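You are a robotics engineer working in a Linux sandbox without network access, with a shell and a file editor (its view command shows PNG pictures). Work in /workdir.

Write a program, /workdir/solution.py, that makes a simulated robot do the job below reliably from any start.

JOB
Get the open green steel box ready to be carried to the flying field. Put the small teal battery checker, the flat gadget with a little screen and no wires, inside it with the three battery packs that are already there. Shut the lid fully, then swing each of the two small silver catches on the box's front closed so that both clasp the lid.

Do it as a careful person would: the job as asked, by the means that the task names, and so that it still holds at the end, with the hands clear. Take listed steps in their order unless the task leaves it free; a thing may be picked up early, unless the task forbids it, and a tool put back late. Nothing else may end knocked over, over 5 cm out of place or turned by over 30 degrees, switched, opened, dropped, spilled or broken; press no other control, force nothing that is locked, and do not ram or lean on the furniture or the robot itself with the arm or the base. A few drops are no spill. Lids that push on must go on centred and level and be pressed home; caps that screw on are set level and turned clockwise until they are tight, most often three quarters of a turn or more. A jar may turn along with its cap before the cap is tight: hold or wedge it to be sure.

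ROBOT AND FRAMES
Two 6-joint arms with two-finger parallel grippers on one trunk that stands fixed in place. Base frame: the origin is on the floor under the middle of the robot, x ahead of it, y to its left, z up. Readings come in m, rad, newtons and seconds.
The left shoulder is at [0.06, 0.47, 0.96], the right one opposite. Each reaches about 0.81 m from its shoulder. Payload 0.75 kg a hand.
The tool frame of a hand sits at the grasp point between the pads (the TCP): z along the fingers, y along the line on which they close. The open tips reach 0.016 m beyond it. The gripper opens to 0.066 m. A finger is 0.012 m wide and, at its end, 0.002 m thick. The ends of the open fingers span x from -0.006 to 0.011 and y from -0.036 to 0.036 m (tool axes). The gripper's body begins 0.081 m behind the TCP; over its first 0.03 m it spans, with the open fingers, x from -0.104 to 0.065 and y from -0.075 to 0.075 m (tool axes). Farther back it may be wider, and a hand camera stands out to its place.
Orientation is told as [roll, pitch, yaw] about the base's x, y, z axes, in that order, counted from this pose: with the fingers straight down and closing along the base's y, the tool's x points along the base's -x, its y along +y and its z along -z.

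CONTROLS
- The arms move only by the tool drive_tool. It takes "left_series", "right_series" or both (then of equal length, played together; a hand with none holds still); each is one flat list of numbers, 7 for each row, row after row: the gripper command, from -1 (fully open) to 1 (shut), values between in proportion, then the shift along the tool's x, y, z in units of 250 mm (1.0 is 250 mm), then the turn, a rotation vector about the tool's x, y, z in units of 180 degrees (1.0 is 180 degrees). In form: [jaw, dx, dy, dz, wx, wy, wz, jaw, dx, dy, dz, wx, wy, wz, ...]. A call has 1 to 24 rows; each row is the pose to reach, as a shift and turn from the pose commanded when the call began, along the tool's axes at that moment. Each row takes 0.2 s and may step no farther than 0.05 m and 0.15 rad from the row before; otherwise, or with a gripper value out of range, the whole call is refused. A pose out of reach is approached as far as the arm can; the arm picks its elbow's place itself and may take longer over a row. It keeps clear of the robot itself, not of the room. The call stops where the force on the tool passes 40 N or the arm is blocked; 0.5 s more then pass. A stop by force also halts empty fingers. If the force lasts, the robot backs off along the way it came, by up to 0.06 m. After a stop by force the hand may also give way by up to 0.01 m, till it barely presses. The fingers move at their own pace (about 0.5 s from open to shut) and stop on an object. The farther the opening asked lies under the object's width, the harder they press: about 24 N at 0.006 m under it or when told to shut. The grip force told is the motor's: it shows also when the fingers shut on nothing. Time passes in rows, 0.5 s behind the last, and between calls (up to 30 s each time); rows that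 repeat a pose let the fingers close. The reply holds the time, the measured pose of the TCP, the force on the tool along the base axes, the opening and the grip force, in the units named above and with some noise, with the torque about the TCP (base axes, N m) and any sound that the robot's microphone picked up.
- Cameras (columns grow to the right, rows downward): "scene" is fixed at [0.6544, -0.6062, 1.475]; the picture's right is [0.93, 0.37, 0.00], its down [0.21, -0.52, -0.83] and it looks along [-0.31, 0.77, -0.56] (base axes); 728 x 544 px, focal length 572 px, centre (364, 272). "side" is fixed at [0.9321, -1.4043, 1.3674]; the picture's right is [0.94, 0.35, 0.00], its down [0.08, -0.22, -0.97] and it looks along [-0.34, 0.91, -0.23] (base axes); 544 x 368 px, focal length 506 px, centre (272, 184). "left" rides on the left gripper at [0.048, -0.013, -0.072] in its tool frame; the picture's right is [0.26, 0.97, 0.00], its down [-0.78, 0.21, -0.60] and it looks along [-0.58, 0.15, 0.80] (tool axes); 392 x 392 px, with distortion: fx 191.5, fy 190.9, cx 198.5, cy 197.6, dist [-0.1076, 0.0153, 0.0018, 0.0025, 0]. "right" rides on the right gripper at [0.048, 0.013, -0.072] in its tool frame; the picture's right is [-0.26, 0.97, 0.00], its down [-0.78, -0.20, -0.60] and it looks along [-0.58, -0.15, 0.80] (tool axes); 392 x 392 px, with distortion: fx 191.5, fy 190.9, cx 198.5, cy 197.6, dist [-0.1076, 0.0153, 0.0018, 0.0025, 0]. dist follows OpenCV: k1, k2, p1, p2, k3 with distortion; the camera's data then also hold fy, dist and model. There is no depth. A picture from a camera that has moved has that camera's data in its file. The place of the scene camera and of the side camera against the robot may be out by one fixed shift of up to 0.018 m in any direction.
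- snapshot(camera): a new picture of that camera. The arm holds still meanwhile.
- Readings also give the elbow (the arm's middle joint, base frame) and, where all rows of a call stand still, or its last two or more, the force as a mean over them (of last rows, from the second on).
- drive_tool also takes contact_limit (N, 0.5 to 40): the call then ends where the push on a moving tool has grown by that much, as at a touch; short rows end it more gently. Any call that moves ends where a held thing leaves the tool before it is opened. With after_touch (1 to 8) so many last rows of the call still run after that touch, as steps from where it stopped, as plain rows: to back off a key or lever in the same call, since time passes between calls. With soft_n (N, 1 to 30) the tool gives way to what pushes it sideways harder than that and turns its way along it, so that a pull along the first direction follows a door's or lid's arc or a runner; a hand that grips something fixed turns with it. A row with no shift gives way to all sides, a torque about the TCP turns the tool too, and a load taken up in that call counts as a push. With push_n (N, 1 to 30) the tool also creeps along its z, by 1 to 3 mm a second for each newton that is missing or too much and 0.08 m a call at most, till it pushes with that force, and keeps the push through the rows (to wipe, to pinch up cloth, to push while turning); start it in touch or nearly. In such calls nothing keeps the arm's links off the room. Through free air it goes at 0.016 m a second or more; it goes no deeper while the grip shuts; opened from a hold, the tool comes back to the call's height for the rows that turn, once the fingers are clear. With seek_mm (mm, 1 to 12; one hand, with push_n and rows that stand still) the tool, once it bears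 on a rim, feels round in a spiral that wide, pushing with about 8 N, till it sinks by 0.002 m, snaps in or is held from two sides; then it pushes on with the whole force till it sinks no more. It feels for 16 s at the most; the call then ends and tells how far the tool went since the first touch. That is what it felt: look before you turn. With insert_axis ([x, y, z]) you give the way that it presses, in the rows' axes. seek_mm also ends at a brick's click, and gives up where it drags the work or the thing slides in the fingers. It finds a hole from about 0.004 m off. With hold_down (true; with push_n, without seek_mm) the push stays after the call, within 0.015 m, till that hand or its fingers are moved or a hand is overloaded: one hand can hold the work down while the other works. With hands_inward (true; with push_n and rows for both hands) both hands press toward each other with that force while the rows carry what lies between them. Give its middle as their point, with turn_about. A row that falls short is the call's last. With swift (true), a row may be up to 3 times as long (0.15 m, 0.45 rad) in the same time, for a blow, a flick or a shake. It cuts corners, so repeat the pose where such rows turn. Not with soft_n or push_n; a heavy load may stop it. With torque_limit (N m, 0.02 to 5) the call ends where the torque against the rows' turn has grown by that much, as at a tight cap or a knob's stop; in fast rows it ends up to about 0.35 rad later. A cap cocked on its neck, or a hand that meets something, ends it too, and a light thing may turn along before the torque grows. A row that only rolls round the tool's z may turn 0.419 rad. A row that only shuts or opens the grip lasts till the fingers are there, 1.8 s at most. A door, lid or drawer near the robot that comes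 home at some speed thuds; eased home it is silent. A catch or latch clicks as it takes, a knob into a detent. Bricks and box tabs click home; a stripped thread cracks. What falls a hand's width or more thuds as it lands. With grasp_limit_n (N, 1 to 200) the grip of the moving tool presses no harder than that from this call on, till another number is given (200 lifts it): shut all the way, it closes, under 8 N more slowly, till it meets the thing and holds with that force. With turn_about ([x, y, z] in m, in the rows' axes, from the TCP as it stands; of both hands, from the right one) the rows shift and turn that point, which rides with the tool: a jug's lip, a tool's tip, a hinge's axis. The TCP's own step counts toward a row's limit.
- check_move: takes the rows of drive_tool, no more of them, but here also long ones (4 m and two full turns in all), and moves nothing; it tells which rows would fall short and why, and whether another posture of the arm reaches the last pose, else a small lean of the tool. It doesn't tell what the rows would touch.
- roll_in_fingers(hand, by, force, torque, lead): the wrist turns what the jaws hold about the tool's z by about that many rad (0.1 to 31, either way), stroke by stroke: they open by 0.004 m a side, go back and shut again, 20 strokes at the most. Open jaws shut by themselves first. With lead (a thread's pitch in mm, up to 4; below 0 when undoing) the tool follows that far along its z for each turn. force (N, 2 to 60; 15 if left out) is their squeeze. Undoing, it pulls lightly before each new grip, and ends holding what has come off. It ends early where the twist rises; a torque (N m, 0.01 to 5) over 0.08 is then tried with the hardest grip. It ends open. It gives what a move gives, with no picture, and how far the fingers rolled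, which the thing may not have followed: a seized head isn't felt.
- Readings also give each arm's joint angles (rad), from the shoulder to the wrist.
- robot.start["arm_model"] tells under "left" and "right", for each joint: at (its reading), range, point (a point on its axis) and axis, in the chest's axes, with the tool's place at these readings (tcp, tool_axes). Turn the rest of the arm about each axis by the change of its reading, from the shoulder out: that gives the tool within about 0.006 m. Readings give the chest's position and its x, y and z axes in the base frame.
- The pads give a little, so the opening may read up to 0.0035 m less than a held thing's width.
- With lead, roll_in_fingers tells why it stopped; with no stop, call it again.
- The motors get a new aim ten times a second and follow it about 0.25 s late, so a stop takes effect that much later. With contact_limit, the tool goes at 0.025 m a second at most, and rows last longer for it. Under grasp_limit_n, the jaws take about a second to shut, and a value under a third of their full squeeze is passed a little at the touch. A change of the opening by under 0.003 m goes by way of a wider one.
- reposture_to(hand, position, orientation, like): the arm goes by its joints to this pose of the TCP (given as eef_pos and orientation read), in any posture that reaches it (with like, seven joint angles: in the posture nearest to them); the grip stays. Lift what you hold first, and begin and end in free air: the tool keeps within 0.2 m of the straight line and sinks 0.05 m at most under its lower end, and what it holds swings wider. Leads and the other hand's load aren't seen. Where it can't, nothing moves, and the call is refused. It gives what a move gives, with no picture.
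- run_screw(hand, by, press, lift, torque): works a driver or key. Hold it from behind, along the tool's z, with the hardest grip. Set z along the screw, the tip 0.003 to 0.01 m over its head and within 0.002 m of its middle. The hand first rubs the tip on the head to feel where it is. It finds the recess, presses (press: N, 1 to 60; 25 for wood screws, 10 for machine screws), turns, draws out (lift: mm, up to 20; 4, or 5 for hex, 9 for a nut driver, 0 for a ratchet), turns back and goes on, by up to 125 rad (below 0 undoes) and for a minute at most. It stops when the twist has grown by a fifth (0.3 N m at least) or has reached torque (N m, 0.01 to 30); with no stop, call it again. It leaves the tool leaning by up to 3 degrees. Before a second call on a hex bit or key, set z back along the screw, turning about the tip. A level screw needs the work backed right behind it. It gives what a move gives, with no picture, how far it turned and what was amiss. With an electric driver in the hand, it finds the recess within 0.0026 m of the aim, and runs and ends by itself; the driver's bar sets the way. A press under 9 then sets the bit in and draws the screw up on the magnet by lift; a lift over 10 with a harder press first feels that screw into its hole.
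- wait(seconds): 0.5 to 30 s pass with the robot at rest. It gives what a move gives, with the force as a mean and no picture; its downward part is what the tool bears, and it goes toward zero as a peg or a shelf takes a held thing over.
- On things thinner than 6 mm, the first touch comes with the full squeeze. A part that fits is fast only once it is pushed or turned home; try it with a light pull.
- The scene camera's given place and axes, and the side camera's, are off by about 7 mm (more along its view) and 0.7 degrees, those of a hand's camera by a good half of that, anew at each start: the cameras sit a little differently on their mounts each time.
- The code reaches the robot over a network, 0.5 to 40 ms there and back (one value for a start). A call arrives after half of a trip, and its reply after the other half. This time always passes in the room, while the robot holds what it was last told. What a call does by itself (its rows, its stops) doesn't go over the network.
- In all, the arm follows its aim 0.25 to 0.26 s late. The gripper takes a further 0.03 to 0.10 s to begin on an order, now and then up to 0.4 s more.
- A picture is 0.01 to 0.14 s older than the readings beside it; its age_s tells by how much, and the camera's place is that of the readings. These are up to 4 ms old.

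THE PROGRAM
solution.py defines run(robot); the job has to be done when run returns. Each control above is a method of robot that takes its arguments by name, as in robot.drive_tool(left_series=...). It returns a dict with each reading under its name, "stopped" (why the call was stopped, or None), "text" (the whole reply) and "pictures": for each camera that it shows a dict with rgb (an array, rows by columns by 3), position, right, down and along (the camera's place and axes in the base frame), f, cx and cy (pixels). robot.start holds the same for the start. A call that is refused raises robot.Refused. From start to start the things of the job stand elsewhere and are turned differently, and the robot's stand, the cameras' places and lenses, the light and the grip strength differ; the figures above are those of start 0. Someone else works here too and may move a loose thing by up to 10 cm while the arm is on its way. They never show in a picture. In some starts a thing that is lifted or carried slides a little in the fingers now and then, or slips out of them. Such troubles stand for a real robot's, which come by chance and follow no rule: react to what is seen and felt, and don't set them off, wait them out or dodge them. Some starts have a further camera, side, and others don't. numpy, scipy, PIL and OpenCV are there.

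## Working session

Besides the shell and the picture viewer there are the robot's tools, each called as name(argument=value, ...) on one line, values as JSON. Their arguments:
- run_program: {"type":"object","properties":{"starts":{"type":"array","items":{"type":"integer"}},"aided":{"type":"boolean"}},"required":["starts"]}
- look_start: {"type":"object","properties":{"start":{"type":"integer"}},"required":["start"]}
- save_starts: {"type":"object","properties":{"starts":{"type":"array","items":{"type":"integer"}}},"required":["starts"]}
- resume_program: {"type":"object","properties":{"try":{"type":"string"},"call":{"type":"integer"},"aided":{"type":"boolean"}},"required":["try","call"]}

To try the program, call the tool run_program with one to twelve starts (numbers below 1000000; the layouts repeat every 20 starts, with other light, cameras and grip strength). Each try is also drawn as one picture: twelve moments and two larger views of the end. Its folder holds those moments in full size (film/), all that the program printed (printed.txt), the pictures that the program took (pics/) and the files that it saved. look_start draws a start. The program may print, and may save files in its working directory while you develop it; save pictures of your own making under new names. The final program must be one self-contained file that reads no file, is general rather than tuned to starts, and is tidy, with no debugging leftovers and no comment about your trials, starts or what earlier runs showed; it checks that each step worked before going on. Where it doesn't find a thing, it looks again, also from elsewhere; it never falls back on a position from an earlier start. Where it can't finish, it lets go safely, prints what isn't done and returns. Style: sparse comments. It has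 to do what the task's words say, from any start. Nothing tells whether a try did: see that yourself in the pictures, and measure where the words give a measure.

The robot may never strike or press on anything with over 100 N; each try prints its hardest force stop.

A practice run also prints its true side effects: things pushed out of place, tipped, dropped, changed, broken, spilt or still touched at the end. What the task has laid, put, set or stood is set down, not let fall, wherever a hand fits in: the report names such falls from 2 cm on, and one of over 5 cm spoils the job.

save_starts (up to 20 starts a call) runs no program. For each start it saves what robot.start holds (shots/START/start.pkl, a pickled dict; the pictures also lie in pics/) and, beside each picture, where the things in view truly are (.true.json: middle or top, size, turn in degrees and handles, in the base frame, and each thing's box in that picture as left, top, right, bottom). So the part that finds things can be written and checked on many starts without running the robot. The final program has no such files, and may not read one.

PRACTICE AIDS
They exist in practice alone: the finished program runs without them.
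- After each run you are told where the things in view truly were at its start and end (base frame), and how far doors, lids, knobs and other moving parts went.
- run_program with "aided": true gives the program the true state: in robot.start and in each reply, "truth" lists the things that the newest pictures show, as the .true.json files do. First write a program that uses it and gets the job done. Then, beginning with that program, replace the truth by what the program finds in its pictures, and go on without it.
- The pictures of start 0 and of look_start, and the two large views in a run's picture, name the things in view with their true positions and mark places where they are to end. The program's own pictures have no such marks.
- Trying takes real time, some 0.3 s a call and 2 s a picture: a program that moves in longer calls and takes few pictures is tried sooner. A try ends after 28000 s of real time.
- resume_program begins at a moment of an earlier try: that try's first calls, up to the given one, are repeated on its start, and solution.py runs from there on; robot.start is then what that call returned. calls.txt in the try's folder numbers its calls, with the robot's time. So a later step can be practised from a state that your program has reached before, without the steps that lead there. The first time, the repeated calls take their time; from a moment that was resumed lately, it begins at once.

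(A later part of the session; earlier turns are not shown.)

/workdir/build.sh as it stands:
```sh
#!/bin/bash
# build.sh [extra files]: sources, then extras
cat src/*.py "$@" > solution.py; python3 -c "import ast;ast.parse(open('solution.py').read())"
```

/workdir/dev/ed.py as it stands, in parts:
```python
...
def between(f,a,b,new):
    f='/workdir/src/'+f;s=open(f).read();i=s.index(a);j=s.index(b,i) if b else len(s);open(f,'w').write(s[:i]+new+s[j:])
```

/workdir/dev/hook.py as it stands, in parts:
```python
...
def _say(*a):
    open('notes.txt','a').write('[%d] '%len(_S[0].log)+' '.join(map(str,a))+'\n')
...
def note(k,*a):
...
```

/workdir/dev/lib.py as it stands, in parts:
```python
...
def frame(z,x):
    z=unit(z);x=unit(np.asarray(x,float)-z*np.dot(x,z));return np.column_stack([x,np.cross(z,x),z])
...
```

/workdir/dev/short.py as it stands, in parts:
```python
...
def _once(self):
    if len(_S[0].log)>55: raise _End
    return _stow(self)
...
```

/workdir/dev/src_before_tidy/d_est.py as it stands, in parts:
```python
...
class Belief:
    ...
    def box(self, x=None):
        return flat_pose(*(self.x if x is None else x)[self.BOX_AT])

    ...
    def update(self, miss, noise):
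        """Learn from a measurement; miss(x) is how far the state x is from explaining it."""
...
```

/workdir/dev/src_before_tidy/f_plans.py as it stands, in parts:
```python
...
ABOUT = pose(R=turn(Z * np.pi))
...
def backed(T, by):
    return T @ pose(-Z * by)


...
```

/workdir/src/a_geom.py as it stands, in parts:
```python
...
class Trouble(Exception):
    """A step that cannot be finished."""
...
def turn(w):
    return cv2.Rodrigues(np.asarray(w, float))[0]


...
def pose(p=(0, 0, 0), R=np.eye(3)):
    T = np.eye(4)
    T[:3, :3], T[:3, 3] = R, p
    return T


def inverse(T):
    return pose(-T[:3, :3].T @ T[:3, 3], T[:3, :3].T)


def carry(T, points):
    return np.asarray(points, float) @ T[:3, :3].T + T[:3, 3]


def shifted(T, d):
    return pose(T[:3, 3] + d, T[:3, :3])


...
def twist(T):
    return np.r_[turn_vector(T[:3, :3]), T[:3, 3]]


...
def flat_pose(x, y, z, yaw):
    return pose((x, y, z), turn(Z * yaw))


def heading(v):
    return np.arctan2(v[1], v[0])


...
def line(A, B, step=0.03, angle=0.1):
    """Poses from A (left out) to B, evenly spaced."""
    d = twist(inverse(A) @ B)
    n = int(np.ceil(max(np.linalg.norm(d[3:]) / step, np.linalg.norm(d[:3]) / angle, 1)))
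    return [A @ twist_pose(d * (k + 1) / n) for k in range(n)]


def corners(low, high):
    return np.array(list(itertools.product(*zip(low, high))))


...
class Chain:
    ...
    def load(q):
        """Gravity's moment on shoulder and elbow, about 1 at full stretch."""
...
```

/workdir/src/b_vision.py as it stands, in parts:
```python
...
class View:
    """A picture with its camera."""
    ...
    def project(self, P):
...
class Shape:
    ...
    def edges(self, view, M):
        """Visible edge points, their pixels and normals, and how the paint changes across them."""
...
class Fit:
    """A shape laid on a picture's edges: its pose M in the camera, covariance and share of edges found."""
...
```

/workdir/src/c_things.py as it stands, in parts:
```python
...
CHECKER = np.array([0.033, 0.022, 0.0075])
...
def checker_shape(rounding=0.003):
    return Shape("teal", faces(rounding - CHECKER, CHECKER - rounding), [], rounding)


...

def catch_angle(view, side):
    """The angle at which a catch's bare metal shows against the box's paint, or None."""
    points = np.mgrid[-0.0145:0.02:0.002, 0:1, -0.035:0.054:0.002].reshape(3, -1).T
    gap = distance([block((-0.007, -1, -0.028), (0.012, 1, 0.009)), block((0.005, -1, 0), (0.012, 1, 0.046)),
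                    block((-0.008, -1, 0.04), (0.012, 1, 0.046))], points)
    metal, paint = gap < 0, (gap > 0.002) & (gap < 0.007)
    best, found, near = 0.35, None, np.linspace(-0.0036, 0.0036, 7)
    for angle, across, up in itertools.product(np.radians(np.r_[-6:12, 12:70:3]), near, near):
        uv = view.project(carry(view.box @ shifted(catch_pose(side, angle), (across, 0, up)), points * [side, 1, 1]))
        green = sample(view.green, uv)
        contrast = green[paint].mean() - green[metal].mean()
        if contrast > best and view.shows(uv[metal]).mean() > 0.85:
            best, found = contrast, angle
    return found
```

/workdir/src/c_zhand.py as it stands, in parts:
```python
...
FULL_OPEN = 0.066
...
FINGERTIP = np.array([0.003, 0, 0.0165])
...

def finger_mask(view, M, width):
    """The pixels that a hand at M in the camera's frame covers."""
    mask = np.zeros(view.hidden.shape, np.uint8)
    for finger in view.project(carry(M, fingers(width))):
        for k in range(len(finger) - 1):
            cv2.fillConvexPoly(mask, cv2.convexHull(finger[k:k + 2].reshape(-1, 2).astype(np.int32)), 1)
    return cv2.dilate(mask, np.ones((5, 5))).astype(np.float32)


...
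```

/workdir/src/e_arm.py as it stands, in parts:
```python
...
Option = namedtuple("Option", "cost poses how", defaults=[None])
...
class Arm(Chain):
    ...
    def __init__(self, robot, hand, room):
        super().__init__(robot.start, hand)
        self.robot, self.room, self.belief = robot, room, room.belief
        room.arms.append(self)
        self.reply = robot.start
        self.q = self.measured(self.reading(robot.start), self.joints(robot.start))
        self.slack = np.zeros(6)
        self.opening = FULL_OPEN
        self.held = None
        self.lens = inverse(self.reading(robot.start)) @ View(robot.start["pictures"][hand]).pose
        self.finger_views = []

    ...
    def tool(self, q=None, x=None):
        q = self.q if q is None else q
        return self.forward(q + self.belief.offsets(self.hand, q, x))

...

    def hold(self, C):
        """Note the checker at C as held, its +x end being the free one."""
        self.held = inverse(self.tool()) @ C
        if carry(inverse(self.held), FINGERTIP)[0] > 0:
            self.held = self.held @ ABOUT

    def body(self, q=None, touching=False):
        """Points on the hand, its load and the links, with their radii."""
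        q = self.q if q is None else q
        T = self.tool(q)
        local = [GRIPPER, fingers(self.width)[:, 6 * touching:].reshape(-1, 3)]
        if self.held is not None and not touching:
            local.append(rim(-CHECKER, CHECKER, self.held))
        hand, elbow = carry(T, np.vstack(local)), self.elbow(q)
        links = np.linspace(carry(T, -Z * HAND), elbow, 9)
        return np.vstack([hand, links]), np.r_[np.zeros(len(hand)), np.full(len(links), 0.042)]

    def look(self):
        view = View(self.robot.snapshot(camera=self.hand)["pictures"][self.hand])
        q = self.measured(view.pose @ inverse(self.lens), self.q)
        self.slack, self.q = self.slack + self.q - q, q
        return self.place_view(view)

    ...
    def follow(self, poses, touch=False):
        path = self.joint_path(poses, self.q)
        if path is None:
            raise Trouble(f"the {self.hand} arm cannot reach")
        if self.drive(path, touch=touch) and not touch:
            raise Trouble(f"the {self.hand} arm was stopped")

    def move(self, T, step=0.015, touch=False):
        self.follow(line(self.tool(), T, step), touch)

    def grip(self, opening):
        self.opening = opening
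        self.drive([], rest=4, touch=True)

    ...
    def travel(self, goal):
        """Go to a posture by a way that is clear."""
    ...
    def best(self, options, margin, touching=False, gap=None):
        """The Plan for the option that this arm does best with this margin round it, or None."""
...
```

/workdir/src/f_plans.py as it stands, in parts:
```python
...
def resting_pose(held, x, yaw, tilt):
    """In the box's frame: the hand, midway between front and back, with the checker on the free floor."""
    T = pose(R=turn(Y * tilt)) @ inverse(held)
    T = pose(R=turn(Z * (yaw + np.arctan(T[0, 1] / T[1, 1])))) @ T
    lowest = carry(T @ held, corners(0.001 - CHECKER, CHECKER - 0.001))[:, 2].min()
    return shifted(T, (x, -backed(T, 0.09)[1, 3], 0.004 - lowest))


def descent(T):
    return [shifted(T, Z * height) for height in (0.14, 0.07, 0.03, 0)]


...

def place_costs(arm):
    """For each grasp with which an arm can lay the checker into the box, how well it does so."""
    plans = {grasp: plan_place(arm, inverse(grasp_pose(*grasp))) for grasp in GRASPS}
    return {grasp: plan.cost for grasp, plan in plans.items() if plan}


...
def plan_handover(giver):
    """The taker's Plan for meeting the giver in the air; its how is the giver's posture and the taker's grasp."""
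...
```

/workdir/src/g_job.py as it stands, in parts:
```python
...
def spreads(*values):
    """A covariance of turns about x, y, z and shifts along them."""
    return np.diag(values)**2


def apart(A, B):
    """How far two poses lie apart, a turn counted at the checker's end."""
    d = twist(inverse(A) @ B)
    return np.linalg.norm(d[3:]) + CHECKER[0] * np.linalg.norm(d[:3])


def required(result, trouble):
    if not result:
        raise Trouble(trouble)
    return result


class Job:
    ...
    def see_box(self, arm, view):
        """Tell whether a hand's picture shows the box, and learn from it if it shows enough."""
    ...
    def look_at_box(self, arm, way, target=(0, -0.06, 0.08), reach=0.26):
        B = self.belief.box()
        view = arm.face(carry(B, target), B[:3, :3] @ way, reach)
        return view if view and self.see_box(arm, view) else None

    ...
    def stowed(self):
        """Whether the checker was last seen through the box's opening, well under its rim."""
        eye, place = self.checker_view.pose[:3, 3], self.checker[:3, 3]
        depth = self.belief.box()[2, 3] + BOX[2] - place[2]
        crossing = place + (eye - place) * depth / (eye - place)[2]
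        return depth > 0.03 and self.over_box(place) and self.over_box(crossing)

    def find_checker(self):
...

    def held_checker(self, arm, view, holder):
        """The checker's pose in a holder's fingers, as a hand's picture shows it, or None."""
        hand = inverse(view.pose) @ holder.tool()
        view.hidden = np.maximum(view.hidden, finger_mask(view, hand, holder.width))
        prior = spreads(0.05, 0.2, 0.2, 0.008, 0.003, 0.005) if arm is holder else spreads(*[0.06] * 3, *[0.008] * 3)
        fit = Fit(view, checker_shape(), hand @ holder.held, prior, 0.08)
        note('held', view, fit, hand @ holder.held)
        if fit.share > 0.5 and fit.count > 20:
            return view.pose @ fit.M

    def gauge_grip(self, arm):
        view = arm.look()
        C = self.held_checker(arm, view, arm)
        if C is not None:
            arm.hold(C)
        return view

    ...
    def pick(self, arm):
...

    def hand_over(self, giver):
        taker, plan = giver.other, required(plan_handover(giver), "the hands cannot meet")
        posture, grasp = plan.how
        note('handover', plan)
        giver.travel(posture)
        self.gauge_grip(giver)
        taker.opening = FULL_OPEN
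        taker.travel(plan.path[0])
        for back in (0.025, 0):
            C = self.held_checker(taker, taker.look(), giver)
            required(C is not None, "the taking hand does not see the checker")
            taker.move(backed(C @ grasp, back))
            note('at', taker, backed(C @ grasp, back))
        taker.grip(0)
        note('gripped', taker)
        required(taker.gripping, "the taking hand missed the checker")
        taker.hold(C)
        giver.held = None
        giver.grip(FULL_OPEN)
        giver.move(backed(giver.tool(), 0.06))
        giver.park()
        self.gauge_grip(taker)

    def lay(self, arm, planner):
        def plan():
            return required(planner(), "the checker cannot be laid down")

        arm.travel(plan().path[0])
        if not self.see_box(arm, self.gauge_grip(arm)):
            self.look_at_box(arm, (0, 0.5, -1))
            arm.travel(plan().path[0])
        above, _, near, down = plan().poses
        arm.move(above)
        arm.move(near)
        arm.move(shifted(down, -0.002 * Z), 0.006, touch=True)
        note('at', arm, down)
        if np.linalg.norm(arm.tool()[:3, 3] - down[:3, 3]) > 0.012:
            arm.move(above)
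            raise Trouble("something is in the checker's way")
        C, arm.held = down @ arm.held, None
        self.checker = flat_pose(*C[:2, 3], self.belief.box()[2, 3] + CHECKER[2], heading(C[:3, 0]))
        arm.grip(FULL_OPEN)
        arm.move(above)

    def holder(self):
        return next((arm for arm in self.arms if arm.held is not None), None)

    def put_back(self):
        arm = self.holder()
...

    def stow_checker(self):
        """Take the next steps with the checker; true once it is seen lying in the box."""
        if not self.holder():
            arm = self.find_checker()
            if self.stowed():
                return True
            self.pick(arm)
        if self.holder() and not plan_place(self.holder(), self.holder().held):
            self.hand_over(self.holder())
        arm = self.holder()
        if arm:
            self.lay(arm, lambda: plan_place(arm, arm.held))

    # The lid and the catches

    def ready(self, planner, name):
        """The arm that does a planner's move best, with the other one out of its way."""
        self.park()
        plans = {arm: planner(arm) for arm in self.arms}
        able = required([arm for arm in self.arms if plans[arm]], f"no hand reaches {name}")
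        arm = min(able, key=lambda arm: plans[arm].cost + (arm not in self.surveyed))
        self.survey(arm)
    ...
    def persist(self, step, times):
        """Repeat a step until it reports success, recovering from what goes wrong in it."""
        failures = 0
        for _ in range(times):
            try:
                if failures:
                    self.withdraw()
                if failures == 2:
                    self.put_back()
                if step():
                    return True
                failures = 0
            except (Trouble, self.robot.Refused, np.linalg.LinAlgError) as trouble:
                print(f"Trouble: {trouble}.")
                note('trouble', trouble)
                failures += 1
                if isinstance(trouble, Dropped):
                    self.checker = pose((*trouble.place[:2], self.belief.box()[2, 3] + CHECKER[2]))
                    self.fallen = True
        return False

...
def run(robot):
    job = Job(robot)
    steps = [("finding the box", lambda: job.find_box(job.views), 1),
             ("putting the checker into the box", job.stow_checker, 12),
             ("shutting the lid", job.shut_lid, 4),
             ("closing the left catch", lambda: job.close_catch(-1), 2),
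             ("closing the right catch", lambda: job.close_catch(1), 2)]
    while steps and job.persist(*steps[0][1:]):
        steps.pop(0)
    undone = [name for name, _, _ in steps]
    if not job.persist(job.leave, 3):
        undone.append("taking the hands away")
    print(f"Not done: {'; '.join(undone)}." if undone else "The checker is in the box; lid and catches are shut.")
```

```bash
cd /workdir && python3 - <<'E'
from dev.ed import *
sub('c_zhand.py','''def finger_mask(''','''def swung(held, angle):
    """A checker's pose in the tool frame after its free end has swung down about the fingertips."""
    axis = carry(inverse(held), FINGERTIP - 0.004 * Z)
    return held @ pose(axis, turn(Y * angle)) @ pose(-axis)


def finger_mask(''')
sub('e_arm.py','''        self.held = None
        self.lens''','''        self.held, self.droop = None, 0.0
        self.lens''')
between('e_arm.py','    def hold(','    def body(','''    def hold(self, C):
        """Note the checker at C as held, its +x end being the free one, and how far it has swung since gripped."""
        before, self.held = self.held, inverse(self.tool()) @ C
        if carry(inverse(self.held), FINGERTIP)[0] > 0:
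            self.held = self.held @ ABOUT
        self.droop = 0.0 if before is None else self.droop + twist(inverse(before) @ self.held)[1]

''')
between('f_plans.py','def descent(','def place_costs(','''def descent(T, held, droop):
    """Hand poses down to T. A drooping checker lands on its free end and is drawn flat about it."""
    C = T @ held
    edge = carry(C, CHECKER * [1, 0, -1])
    lever = carry(T, FINGERTIP - 0.004 * Z) - edge
    arc = [shifted(T, turn(C[:3, 1] * angle) @ lever - lever) for angle in np.linspace(droop, 0, int(droop / 0.15) + 1)]
    return [shifted(arc[0], Z * height) for height in (0.14, 0.07, 0.03)] + arc


def flattenings(held, droop):
    """By how much a checker that has swung down may be drawn flat again, each with how it is then held."""
    return [(angle, swung(held, -angle)) for angle in [0, *np.arange(droop, 0.2, -0.25)]]


def plan_place(arm, held, droop=0.0, margin=0.005):
    B, options = arm.belief.box(), []
    yaws, tilts = np.radians([0, -8, 8]), np.radians([0, 8, 15, -8, -15])
    for (angle, flat), x, yaw, tilt in itertools.product(flattenings(held, droop), (0.105, 0.1, 0.095), yaws, tilts):
        T = B @ resting_pose(flat, x - 0.012 * np.sin(angle), yaw, tilt)
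        cost = 4 * abs(tilt) + abs(yaw) + 50 * (0.105 - x) + 2 * angle
        options.append(Option(cost, descent(T, flat, angle), T @ flat))
    return arm.best(options, margin, True)


def plan_put_back(arm, C):
    """A way to lay the held checker where it lay before, or else into the box with less room to spare."""
    options = []
    for (angle, flat), yaw in itertools.product(flattenings(arm.held, arm.droop), np.arange(18) * np.pi / 9):
        laid = C @ pose(Z * 0.002, turn(Z * yaw))
        options.append(Option(abs(np.sin(yaw)) + 2 * angle, descent(laid @ inverse(flat), flat, angle), laid))
    return arm.best(options, 0.005, True) or plan_place(arm, arm.held, arm.droop, -0.004)


''')
between('g_job.py','    def held_checker(','    def gauge_grip(','''    def held_checker(self, arm, view, holder):
        """The checker's pose in a holder's fingers, as a hand's picture shows it, or None."""
        hand = inverse(view.pose) @ holder.tool()
        view.hidden = np.maximum(view.hidden, finger_mask(view, hand, holder.width))
        own, other = spreads(0.05, 0.2, 0.2, 0.008, 0.003, 0.005), spreads(0.06, 0.15, 0.06, 0.008, 0.008, 0.008)
        prior = own if arm is holder else other
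        fit = Fit(view, checker_shape(), hand @ holder.held, prior, 0.08)
        if fit.share < 0.85:
            fits = [Fit(view, checker_shape(), hand @ swung(holder.held, angle - holder.droop), prior, 0.08)
                    for angle in np.arange(0, 1.8, 0.2)]
            fit = max([fit] + fits, key=lambda each: each.count * each.share**2 * (1.2 if each is fit else 1))
        note('held', view, fit, hand @ holder.held)
        if fit.share > 0.5 and fit.count > 20:
            return view.pose @ fit.M

''')
between('g_job.py','    def hand_over(','        taker.grip(0)','''    def hand_over(self, giver):
        taker, plan = giver.other, required(plan_handover(giver), "the hands cannot meet")
        (posture, grasp), planned = plan.how, giver.held
        note('handover', plan)
        giver.travel(posture)
        self.gauge_grip(giver)
        required(apart(giver.held, planned) < 0.02, "the checker has shifted in the fingers")
        taker.opening = FULL_OPEN
        taker.travel(plan.path[0])
        for back in (0.025, 0):
            C = self.held_checker(taker, taker.look(), giver)
            if C is None or apart(C, giver.tool() @ giver.held) > 0.03:
                self.gauge_grip(giver)
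                raise Trouble("the taking hand does not see the checker where it should be")
            taker.move(backed(C @ grasp, back))
            note('at', taker, backed(C @ grasp, back))
''')
between('g_job.py','    def lay(','    def holder(','''    def lay(self, arm, planner):
        def planned():
            return required(planner(), "the checker cannot be laid down")

        arm.travel(planned().path[0])
        if not self.see_box(arm, self.gauge_grip(arm)):
            self.look_at_box(arm, (0, 0.5, -1))
            arm.travel(planned().path[0])
            self.gauge_grip(arm)
        plan = planned()
        above, _, near, *arc = plan.poses
        arm.move(above)
        arm.move(near)
        pressing = [shifted(T, -0.002 * Z) for T in arc]
        arm.follow(line(arm.tool(), pressing[0], 0.006) + pressing[1:], touch=True)
        note('at', arm, arc[-1], len(arc))
        if np.linalg.norm(arm.tool()[:3, 3] - arc[-1][:3, 3]) > 0.012:
            arm.move(above)
            raise Trouble("something is in the checker's way")
        arm.held = None
        self.checker = flat_pose(*plan.how[:2, 3], self.belief.box()[2, 3] + CHECKER[2], heading(plan.how[:3, 0]))
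        arm.grip(FULL_OPEN)
        arm.move(shifted(arc[-1], Z * 0.14))

''')
between('g_job.py','    def stow_checker(','    # The lid and','''    def stow_checker(self):
        """Take the next step with the checker; true once it is seen lying in the box."""
        arm = self.holder()
        if not arm:
            arm = self.find_checker()
            if self.stowed():
                return True
            self.pick(arm)
        elif plan_place(arm, arm.held, arm.droop):
            self.lay(arm, lambda: plan_place(arm, arm.held, arm.droop))
        else:
            self.hand_over(arm)

''')
sub('g_job.py','job.stow_checker, 12','job.stow_checker, 24')
sub('g_job.py','if failures == 2:','if failures and failures % 2 == 0:')
E
cat > dev/piv.py <<'E'
"""test the multi-start fit on all stored held views"""
import glob,pickle,sys,os,numpy as np,time
from multiprocessing import Pool
ns={'note':lambda *a:None};exec(''.join(open(f).read() for f in sorted(glob.glob('/workdir/src/*.py'))),ns);globals().update(ns)
def one(d):
    out=[]
    try: st,log=pickle.load(open(d+'/log.pkl','rb'));N=pickle.load(open(d+'/notes.pkl','rb'))
    except Exception: return out
    for e in N:
        if e[1]!='held' or len(e)<6: continue
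        n,_,M,vp,hid,M0=e[:6];r=log[n-1][2];pic=list(r['pictures'].values())[0]
        v=View(pic);v.hidden=hid.astype(np.float32);own=np.linalg.norm(M0[:3,3])<0.125 and log[n-1][1]['camera']==[ 'left' if 'left_series' in l[1] else 'right' for l in log[:n] if l[0]=='drive_tool' and list(l[1].values())[0][0]>.9][-1]
        prior=spreads(0.05,.2,.2,.008,.003,.005) if own else spreads(.06,.15,.06,.008,.008,.008)
        ax=np.array([-.0165,0,.002]);t=time.time()
        fits=[Fit(v,checker_shape(),M0@pose(ax,turn(Y*a))@pose(-ax),prior,.08) for a in np.arange(0,1.8,.2)]
        sc=[f.count*f.share**2*(1.2 if k==0 else 1) for k,f in enumerate(fits)];b=int(np.argmax(sc))
        if fits[0].share<.85 or b: out.append('%s %d own=%d first %.2f/%d best %d %.2f/%d ang %.0f  %s %.1fs'%(os.path.basename(d),n,own,fits[0].share,fits[0].count,b,fits[b].share,fits[b].count,np.degrees(twist(inverse(M0)@fits[b].M)[1]),np.round(sc).astype(int),time.time()-t))
    return out
if __name__=='__main__':
    with Pool(os.cpu_count()) as p:
        for o in p.map(one,sorted(glob.glob('/workdir/runs/01[3-8]*')+glob.glob('/workdir/runs/024*'))): print(*o,sep='\n') if o else 0
E
nproc; OMP_NUM_THREADS=1 python3 -m dev.piv
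```

```text
2
013_start3 32 own=1 first 0.69/68 best 7 0.99/79 ang 85  [39 33 33 33 26 27 21 77 71] 0.3s
014_start13 41 own=1 first 0.85/77 best 0 0.85/77 ang -1  [66 55  7 36 40 21  3  4  3] 0.4s
014_start8 24 own=1 first 0.70/69 best 0 0.70/69 ang -5  [40 36  6 12 22 23 34 14 22] 0.3s
014_start9 30 own=1 first 0.78/81 best 0 0.78/81 ang -1  [59 47 21 52 22 18 23 52  1] 0.4s
015_start20 30 own=1 first 0.79/87 best 0 0.79/87 ang -2  [65 58 41 31 25 27 28 51 54] 0.3s
015_start27 39 own=1 first 0.72/89 best 0 0.72/89 ang 0  [55 38 36 13 24 37 18  5 21] 0.3s
015_start27 41 own=0 first 0.81/70 best 1 0.94/73 ang 3  [56 64 46 17 24 13 14 16 25] 0.3s
015_start27 43 own=0 first 0.76/58 best 1 0.88/65 ang 2  [41 50  9  9 15  8  5  2  2] 0.3s
015_start34 33 own=0 first 0.84/54 best 0 0.84/54 ang 1  [46 38 24 14 21  7  6  8 24] 0.3s
015_start36 32 own=1 first 0.81/88 best 1 0.86/94 ang 3  [69 70 38 29 27 35  7 15 18] 0.4s
015_start37 30 own=0 first 0.84/52 best 0 0.84/52 ang -2  [44 39 23  4  9  1  3  9  7] 0.3s
015_start37 32 own=0 first 0.84/63 best 0 0.84/63 ang -1  [53 47  9 12 12  2  7  6  5] 0.3s
015_start39 33 own=1 first 0.85/77 best 0 0.85/77 ang -5  [66 61 28 26 21 14 59 61 64] 0.3s
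018_start25 32 own=1 first 0.83/77 best 1 0.85/107 ang 5  [63 77 45 14 12 12 27 18 20] 0.3s
018_start25 37 own=0 first 0.84/76 best 0 0.84/76 ang -2  [65 63 41 10 21  7  5  6  7] 0.3s
018_start29 30 own=1 first 0.84/80 best 0 0.84/80 ang 3  [68 55 24 48 27  7 33 45 46] 0.3s
018_start30 21 own=1 first 0.55/57 best 1 0.97/95 ang 19  [21 89 86 89 19  7 29 17 14] 0.3s
024_start105 30 own=1 first 0.52/69 best 3 0.98/89 ang 36  [22  9 52 85 85 85 42  6 15] 0.3s
024_start105 32 own=0 first 0.74/71 best 2 0.86/68 ang 37  [47 30 50 48 44 30 26 13 14] 0.3s
024_start105 34 own=0 first 0.69/64 best 2 0.89/72 ang 34  [36 34 57 55 49 51 11 15 16] 0.3s
024_start105 40 own=1 first 0.52/68 best 2 1.00/92 ang 38  [22  9 92 92 92 45  4  5 10] 0.3s
024_start105 42 own=0 first 0.78/78 best 2 0.93/78 ang 34  [57 42 67 50 59 25  7 14 14] 0.3s
024_start105 44 own=0 first 0.66/60 best 4 0.88/73 ang 34  [31 36 54 54 56 37 15  7 12] 0.3s
024_start105 52 own=1 first 0.48/63 best 3 0.97/87 ang 43  [17  5  8 81 79 81 26  4 15] 0.3s
```

```bash
cd /workdir && grep " held \|trouble\|gripped" runs/013_start3/notes.txt runs/018_start30/notes.txt | cut -c1-200; cat dev/sheet.py; python3 - <<'E'
import pickle,numpy as np,glob,cv2
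ns={'note':lambda *a:None};exec(''.join(open(f).read() for f in sorted(glob.glob('/workdir/src/*.py'))),ns);globals().update(ns)
ims=[]
for d,n in (('013_start3',32),('015_start39',33),('015_start20',30),('018_start30',21),('014_start8',24),('024_start105',30)):
    st,log=pickle.load(open(f'runs/{d}/log.pkl','rb'));N=pickle.load(open(f'runs/{d}/notes.pkl','rb'))
    e=[e for e in N if e[0]==n and e[1]=='held'][0];pic=list(log[n-1][2]['pictures'].values())[0];v=View(pic);v.hidden=e[4].astype(np.float32)
    im=cv2.resize(np.uint8(pic['rgb'])[:,:,::-1],None,fx=3,fy=3,interpolation=cv2.INTER_CUBIC);ax=np.array([-.0165,0,.002])
    for a,c in ((0,(0,0,255)),(1.4,(0,255,255))):
        f=Fit(v,checker_shape(),e[5]@pose(ax,turn(Y*a))@pose(-ax),spreads(0.05,.2,.2,.008,.003,.005),.08)
        P,uv,nn,ch=checker_shape().edges(v,f.M)
        for p in uv: cv2.circle(im,tuple(np.int32(p*3+1)),1,c,-1)
    u=np.int32(v.project(e[5][:3,3])*3);y0=np.clip(u[1]-260,0,1176-520);x0=np.clip(u[0]-260,0,1176-520)
    ims.append(im[y0:y0+520,x0:x0+520])
cv2.imwrite('v/s.png',np.vstack([np.hstack(ims[:3]),np.hstack(ims[3:])]))
E
```

```text
runs/013_start3/notes.txt:[27] gripped right 0.0459 19.6
runs/013_start3/notes.txt:[29] held 0.89 87 [ 660.4 -148.7  802.5] yaw 19 change [-25.2 -12.1  -5.5  -0.3  -0.2   0.4] ([0.669, -0.152, 0.809], -71.0, 0)
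runs/013_start3/notes.txt:[32] held 0.69 68 [524.8 -37.6 917.7] yaw 105 change [ 34.2 -44.9  -7.3   0.2   0.1  -0.1] ([0.534, -0.042, 0.924], 15.0, 1)
runs/013_start3/notes.txt:[35] held 0.98 49 [527.2 -43.0 926.1] yaw 106 change [-26.6  44.4  22.9  -5.4  -0.6   8.7] ([0.535, -0.042, 0.928], 15.0, 1)
runs/013_start3/notes.txt:[37] held 0.99 71 [526.3 -42.7 926.7] yaw 103 change [  6.1  37.8 -22.4  -5.0   0.1   9.2] ([0.535, -0.042, 0.929], 15.0, 1)
runs/013_start3/notes.txt:[39] gripped left 0.0432 20.4
runs/013_start3/notes.txt:[43] held 0.98 86 [525.8 -44.8 924.4] yaw -75 change [ 17.6 -11.7  24.5   2.3  -0.1   1.5] ([0.533, -0.043, 0.927], 15.0, 1)
runs/013_start3/notes.txt:[45] held 0.97 87 [475.5  81.2 899.2] yaw -38 change [13.9 33.1 12.3  0.0  0.5 -1.0] ([0.484, 0.08, 0.904], 51.0, 7)
runs/018_start30/notes.txt:[15] gripped right 0.0428 33.1
runs/018_start30/notes.txt:[17] held 1.00 105 [ 496.2 -328.6  802.0] yaw -39 change [-10.8   5.0   8.6   0.6   1.9   0.1] ([0.5, -0.34, 0.81], 50.0, 0)
runs/018_start30/notes.txt:[19] trouble the right arm cannot reach
runs/018_start30/notes.txt:[21] held 0.55 57 [434.7 -87.9 899.3] yaw -92 change [  9.4  86.0 -17.3  -0.9  -1.3  -0.3] ([0.446, -0.1, 0.9], -1.0, 18)
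"""sheet RUN names...: contact sheet of a try's pictures"""
import sys,glob,cv2,numpy as np
d=glob.glob(f'/workdir/runs/{sys.argv[1]}*')[0];ims=[]
for n in sys.argv[2:]:
    f=glob.glob(f'{d}/pics/{int(n):03d}_*.png')[0];im=cv2.resize(cv2.imread(f),(392,392));cv2.putText(im,f.split('/')[-1],(4,16),0,.55,(0,255,255),1);ims.append(im)
while len(ims)%4: ims.append(ims[0]*0)
cv2.imwrite('/workdir/v/s.png',np.vstack([np.hstack(ims[i:i+4]) for i in range(0,len(ims),4)]))
```

View /workdir/v/s.png

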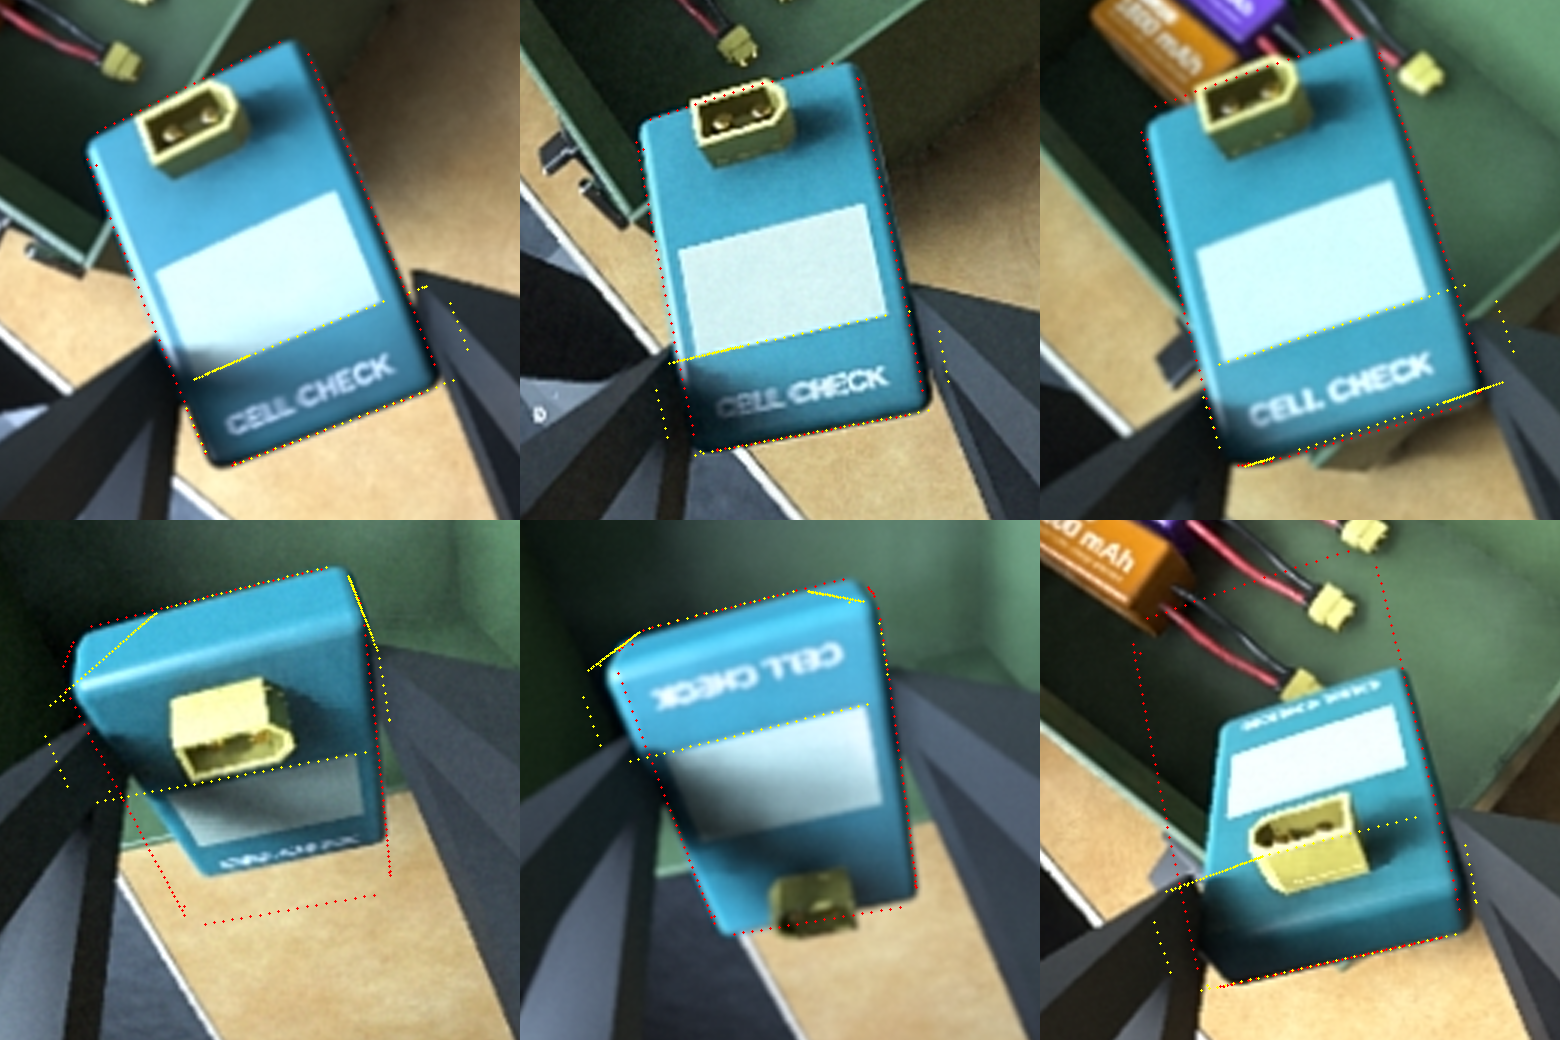

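```bash
cd /workdir && python3 - <<'E'
from dev.ed import *
sub('c_things.py','''def catch_angle(''','''def teal_within(view, M):
    """How many teal pixels the checker's outline takes in, with the checker at M in the camera's frame."""
    uv = view.project(carry(M, corners(-CHECKER, CHECKER))).clip(-2000, 2000)
    inside = cv2.fillConvexPoly(np.zeros(view.teal.shape), cv2.convexHull(uv.astype(np.int32)), 1)
    return (inside * (view.teal > 0.45)).sum()


def catch_angle(''')
sub('g_job.py','each.count * each.share**2 * (1.2 if each is fit else 1))','teal_within(view, each.M) * (each.share + 0.05 * (each is fit)))')
E
sed -i 's/sc=\[f.count\*f.share\*\*2\*(1.2 if k==0 else 1) for/sc=[teal_within(v,f.M)*(f.share+.05*(k==0))\/100 for/' dev/piv.py; OMP_NUM_THREADS=1 python3 -m dev.piv
```

```text
013_start3 32 own=1 first 0.69/68 best 0 0.69/68 ang -3  [51 48 38 38 28 14 18 26 26] 0.3s
014_start13 41 own=1 first 0.85/77 best 0 0.85/77 ang -1  [51 48 10 31 31 32 19 19 17] 0.3s
014_start8 24 own=1 first 0.70/69 best 0 0.70/69 ang -5  [53 51 25 30 26 27 25 21 24] 0.3s
014_start9 30 own=1 first 0.78/81 best 0 0.78/81 ang -1  [61 56 35 32 22 19 20 27  8] 0.3s
015_start20 30 own=1 first 0.79/87 best 0 0.79/87 ang -2  [65 63 42 30 23 23 22 30 31] 0.3s
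015_start27 39 own=1 first 0.72/89 best 0 0.72/89 ang 0  [54 52 46 24 28 34 16 12 16] 0.3s
015_start27 41 own=0 first 0.81/70 best 1 0.94/73 ang 3  [23 27 26 17 17 15 13 15 17] 0.3s
015_start27 43 own=0 first 0.76/58 best 1 0.88/65 ang 2  [29 35 18 18 18 16 14  9  9] 0.3s
015_start34 33 own=0 first 0.84/54 best 0 0.84/54 ang 1  [26 24 21 18 18 13 10 13 17] 0.3s
015_start36 32 own=1 first 0.81/88 best 1 0.86/94 ang 3  [75 76 56 37 35 36 11 17 20] 0.3s
015_start37 30 own=0 first 0.84/52 best 0 0.84/52 ang -2  [26 25 21  9 12  5  8 13 12] 0.3s
015_start37 32 own=0 first 0.84/63 best 0 0.84/63 ang -1  [38 36 19 21 18  8 14 14 13] 0.3s
015_start39 33 own=1 first 0.85/77 best 0 0.85/77 ang -5  [56 54 33 32 22 18 28 28 29] 0.3s
018_start25 32 own=1 first 0.83/77 best 1 0.85/107 ang 5  [62 62 47 27 22 21 28 16 14] 0.3s
018_start25 35 own=0 first 0.86/57 best 2 0.91/58 ang 6  [24 27 27 14 14 10  8 11 14] 0.3s
018_start25 37 own=0 first 0.84/76 best 1 0.91/75 ang 7  [35 39 35 21 22 16 14 14 15] 0.3s
018_start29 30 own=1 first 0.84/80 best 0 0.84/80 ang 3  [56 52 33 28 12 13 21 24 24] 0.3s
018_start30 21 own=1 first 0.55/57 best 1 0.97/95 ang 19  [39 63 62 63 28 18 24 28 30] 0.3s
024_start105 30 own=1 first 0.52/69 best 5 0.98/89 ang 36  [27 21 36 47 47 47 28 13 17] 0.3s
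024_start105 32 own=0 first 0.74/71 best 4 0.89/56 ang 41  [21 20 26 26 27 24 22 14 15] 0.3s
024_start105 34 own=0 first 0.69/64 best 2 0.89/72 ang 34  [26 25 36 36 33 33 19 20 18] 0.3s
024_start105 40 own=1 first 0.52/68 best 2 1.00/92 ang 38  [29 23 51 51 51 30 12 12 14] 0.3s
024_start105 42 own=0 first 0.78/78 best 3 0.92/59 ang 37  [22 23 28 28 28 22 12 15 14] 0.3s
024_start105 44 own=0 first 0.66/60 best 4 0.88/73 ang 34  [18 26 36 36 36 27 20 16 16] 0.3s
024_start105 52 own=1 first 0.48/63 best 3 0.97/87 ang 43  [20 15 18 39 39 39 25 12 17] 0.4s
```

```bash
cd /workdir && ./build.sh dev/hook.py && awk 'length>120' src/*.py
```

```text
(no output)
```

resume_program(try="019_start105", call=1, aided=true)

```text
start 105: the program ran to its end; ended at 232 s after 98 calls; force stops 0; side effects: none; picture: runs/028_start105/film.png
truly, at the start (base frame, m): battery checker middle [0.632, -0.257, 0.761], turned 85.0 degrees; battery safety box middle [0.402, 0.144, 0.805], turned -37.0 degrees; safety box lid middle [0.473, 0.238, 0.952], turned to 105.0 degrees (shut 0.0, open 105.0); left box catch middle [0.268, 0.119, 0.823], turned to 60.0 degrees (shut 0.0, open 60.0); right box catch middle [0.418, 0.008, 0.823], turned to 60.0 degrees (shut 0.0, open 60.0); battery pack middle [0.334, 0.173, 0.77], turned -36.0 degrees; battery pack middle [0.353, 0.21, 0.765], turned -37.0 degrees; battery pack middle [0.373, 0.246, 0.765], turned -38.0 degrees; red battery wire middle [0.405, 0.165, 0.761]; red battery wire middle [0.393, 0.125, 0.761]; black battery wire middle [0.411, 0.174, 0.761]; black battery wire middle [0.399, 0.133, 0.761]; red battery wire middle [0.419, 0.204, 0.761]; black battery wire middle [0.426, 0.212, 0.761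]; purple pack's plug middle [0.443, 0.143, 0.757], turned -127.0 degrees; orange pack's plug middle [0.432, 0.103, 0.757], turned -126.0 degrees
truly, at the end (base frame, m): battery checker middle [0.485, 0.083, 0.764], turned -126.0 degrees; battery safety box middle [0.402, 0.144, 0.805], turned -37.0 degrees; safety box lid middle [0.4, 0.142, 0.862], turned to -0.0 degrees (shut 0.0, open 105.0); left box catch middle [0.266, 0.121, 0.827], turned to 0.0 degrees (shut 0.0, open 60.0); right box catch middle [0.417, 0.008, 0.827], turned to -0.0 degrees (shut 0.0, open 60.0); yellow propeller middle [0.38, 0.535, 0.784], turned -45.0 degrees; rear right motor middle [0.391, 0.53, 0.772], turned to -0.0 degrees (shut 0.0, open 360.0); front battery strap middle [0.47, 0.585, 0.796], turned to 0.0 degrees (shut -20.0, open 20.0); rear battery strap middle [0.444, 0.615, 0.786], turned to 0.0 degrees (shut -20.0, open 20.0); pink propeller middle [0.508, 0.48, 0.784], turned -45.0 degrees; front right motor middle [0.519, 0.492, 0.772], turned to -0.0 degrees (shut 0.0, open 360.0); carton lid middle [0.261, 0.758, 0.844], turned to -0.0 degrees (shut 0.0, open 150.0); racing drone middle [0.459, 0.602, 0.782], turned 73.0 degrees; purple propeller middle [0.453, 0.694, 0.784], turned -45.0 degrees
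truly, parts that move: safety box lid turns from 0 (shut) to 105 (open) degrees: 105 at the start, -0 to 105 on the way, -0 at the end; left box catch turns from 0 (shut) to 60 (open) degrees: 60 at the start, -0 to 60 on the way, 0 at the end; right box catch turns from 0 (shut) to 60 (open) degrees: 60 at the start, -0 to 60 on the way, -0 at the end; rear right motor turns from 0 (shut) to 360 (open) degrees: -0 at the start, -0 to -0 on the way, -0 at the end; front battery strap turns from -20 (shut) to 20 (open) degrees: 0 at the start, 0 to 0 on the way, 0 at the end; rear battery strap turns from -20 (shut) to 20 (open) degrees: 0 at the start, 0 to 0 on the way, 0 at the end; carton lid turns from 0 (shut) to 150 (open) degrees: -0 at the start, -0 to -0 on the way, -0 at the end; front right motor turns from 0 (shut) to 360 (open) degrees: -0 at the start, -0 to -0 on the way, -0 at the end
Trouble: the checker has shifted in the fingers.
The checker is in the box; lid and catches are shut.
```

```bash
cd /workdir && grep -v " box \|miss \[" runs/028_start105/notes.txt | cut -c1-200
```

```text
[8] lying 0.99 76 [ 635.3 -267.3  750.5] yaw -5 ([0.632, -0.257, 0.761], 85.0, 0)
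[8] lying 0.99 76 [ 635.2 -267.3  750.8] yaw -5 ([0.632, -0.257, 0.761], 85.0, 0)
[18] pick ('5.6', array([  54.1,    0.0, -171.7]))
[21] lying 0.98 116 [ 627.1 -255.9  747.1] yaw -4 ([0.632, -0.257, 0.761], 85.0, 0)
[21] lying 0.98 116 [ 627.1 -255.9  747.2] yaw -4 ([0.632, -0.257, 0.761], 85.0, 0)
[23] lying 0.97 141 [ 627.4 -256.0  748.1] yaw -4 ([0.632, -0.257, 0.761], 85.0, 0)
[23] lying 0.97 140 [ 627.3 -256.0  748.0] yaw -4 ([0.632, -0.257, 0.761], 85.0, 0)
[24] at right [ 0.3 -0.1 -2.9  1.1  0.4 -0.4] [-15.1, -6.6, 5.8]
[25] gripped right 0.0428 33.0
[27] held 0.99 102 [ 627.2 -258.7  796.3] yaw -5 change [-10.9   3.6  -9.4   1.8   0.4   0.7] ([0.631, -0.259, 0.809], 84.0, 0)
[27] handover ('1.8', array([ 54.1,   0.0, 171.7]))
[31] held 0.98 91 [466.7  14.3 896.7] yaw 93 change [-26.4 824.7  43.0  -3.5   0.4 -20.4] ([0.47, 0.02, 0.905], -177.0, 47)
[31] trouble the checker has shifted in the fingers
[31] handover ('1.3', array([ 31.3,   0.0, 177.3]))
[33] held 0.99 88 [469.7  16.0 915.2] yaw 89 change [23.0 49.2 -8.1 -1.0  0.2 -0.9] ([0.473, 0.018, 0.925], 179.0, 1)
[35] held 0.91 80 [470.5  15.6 916.6] yaw 89 change [ -4.8 -29.5  -7.4  -0.5  -0.8   1.3] ([0.473, 0.017, 0.922], 179.0, 1)
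[36] at left [-2.7  0.9 -5.0  0.0  0.9 -0.1] [-23.2, 21.0, -6.2]
[37] held 0.89 79 [470.6  15.3 915.7] yaw 89 change [-29.7 -30.7  -7.2  -0.7  -1.0   0.5] ([0.473, 0.017, 0.922], 179.0, 1)
[38] at left [ 4.3  1.4  3.2  1.0  0.6 -1.3] [5.9, -4.5, 7.7]
[39] gripped left 0.0428 33.9
[43] held 0.89 90 [468.3  14.8 911.9] yaw -92 change [-15.3  -7.1 -13.0  -1.2   0.2  -1.6] ([0.471, 0.016, 0.918], 179.0, 2)
[45] held 0.89 90 [483.9  81.4 898.3] yaw -35 change [-5.7 31.6 28.7 -0.1  0.5 -0.8] ([0.486, 0.082, 0.904], -126.0, 1)
[51] held 0.88 91 [487.8  80.2 907.6] yaw -35 change [-0.9 -1.3 -3.3  0.2  0.1 -0.1] ([0.488, 0.081, 0.914], -126.0, 2)
[54] at left [-1.1 -3.6  6.9  0.6 -0.0  0.1] [2.8, -1.1, 7.8]
[58] lying 0.94 68 [484.6  82.4 756.8] yaw 145 ([0.486, 0.083, 0.764], -126.0, 0)
[58] lying 0.94 68 [484.6  82.4 756.9] yaw -35 ([0.486, 0.083, 0.764], -126.0, 0)
[62] lids [184, 112, 112, 292]
[62] lid left ((np.float64(0.0), np.float64(0.7853981633974483)), np.float64(0.17453292519943295), -1)
[71] lids [262, 217, 196, 136]
[76] angle -1 57.00000000000001
[76] catch left (np.float64(0.5235987755982988), np.float64(0.08726646259971647), -1, 0.012)
[79] at left [13.3  4.4 -8.9 -1.8 -4.2 -0.6] [9.4, -21.7, -7.0]
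[83] angle -1 0.0
[87] angle 1 59.99999999999999
[87] catch right (np.float64(0.5235987755982988), np.float64(0.08726646259971647), -1, 0.012)
[90] at right [-8.8  1.0 -3.3 -0.2  6.4  0.5] [-13.2, -9.4, 4.0]
[94] angle 1 -1.0
```

```bash
cd /workdir && cat > dev/pivot.py <<'E'

def _loosen(self,arm,want):
    """weak grip and small jolts until the checker has swung"""
    key=arm.hand+'_series'
    for k in range(8):
        d=arm.tool()[:3,:3].T@Z*(0.004+0.004*k)/0.25
        rows=[1,0,0,0,0,0,0]*2+([1,*d.tolist(),0,0,0]+[1,0,0,0,0,0,0])*3
        self.robot.drive_tool(**{key:rows},grasp_limit_n=1)
        r=self.robot.drive_tool(**{key:[1,0,0,0,0,0,0]*3},grasp_limit_n=200)
        t=[t for t in self.robot.snapshot(camera=arm.hand).get('truth',[]) if t['name']=='battery checker']
        _say('LOOSEN',k,r[arm.hand+'_gripper_width'],t and (t[0]['centre'],t[0]['tilt']))
        if not t or t[0]['tilt']>want: break
_lay=Job.lay;_once=[]
def _piv(self,arm,planner):
    if not _once:
        _once.append(1)
        arm.travel(planner().path[0]);arm.move(shifted(arm.tool(),0.02*Z));_loosen(self,arm,25)
    return _lay(self,arm,planner)
Job.lay=_piv
_shut=Job.shut_lid
Job.shut_lid=lambda self:True
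Job.close_catch=lambda self,side:True
E
./build.sh dev/hook.py dev/pivot.py; python3 -m dev.st 019 | cut -c1-200; for r in runs/01[3-8]*; do echo -n "$(basename $r):$(grep -c handover $r/notes.txt) "; done
```

```text
013_start11:0 013_start12:0 013_start2:1 013_start3:1 013_start4:1 014_start13:1 014_start15:0 014_start5:1 014_start8:0 014_start9:1 015_start20:1 015_start21:0 015_start27:1 015_start34:1 015_start36:1 015_start37:1 015_start38:0 015_start39:1 016_start30:0 016_start41:0 016_start46:1 017_start46: 018_start22:1 018_start25:1 018_start28:0 018_start29:1 018_start30:0 018_start41:0 Traceback (most recent call last):
  File "<frozen runpy>", line 203, in _run_module_as_main
  File "<frozen runpy>", line 88, in _run_code
  File "/workdir/dev/st.py", line 4, in <module>
    st,log=pickle.load(open(d+'/log.pkl','rb'));N=open(d+'/notes.txt').read().split('\n')
                       ~~~~^^^^^^^^^^^^^^^^^^^
FileNotFoundError: [Errno 2] No such file or directory: '/workdir/runs/019_start100/log.pkl'
grep: runs/017_start46/notes.txt: No such file or directory
```

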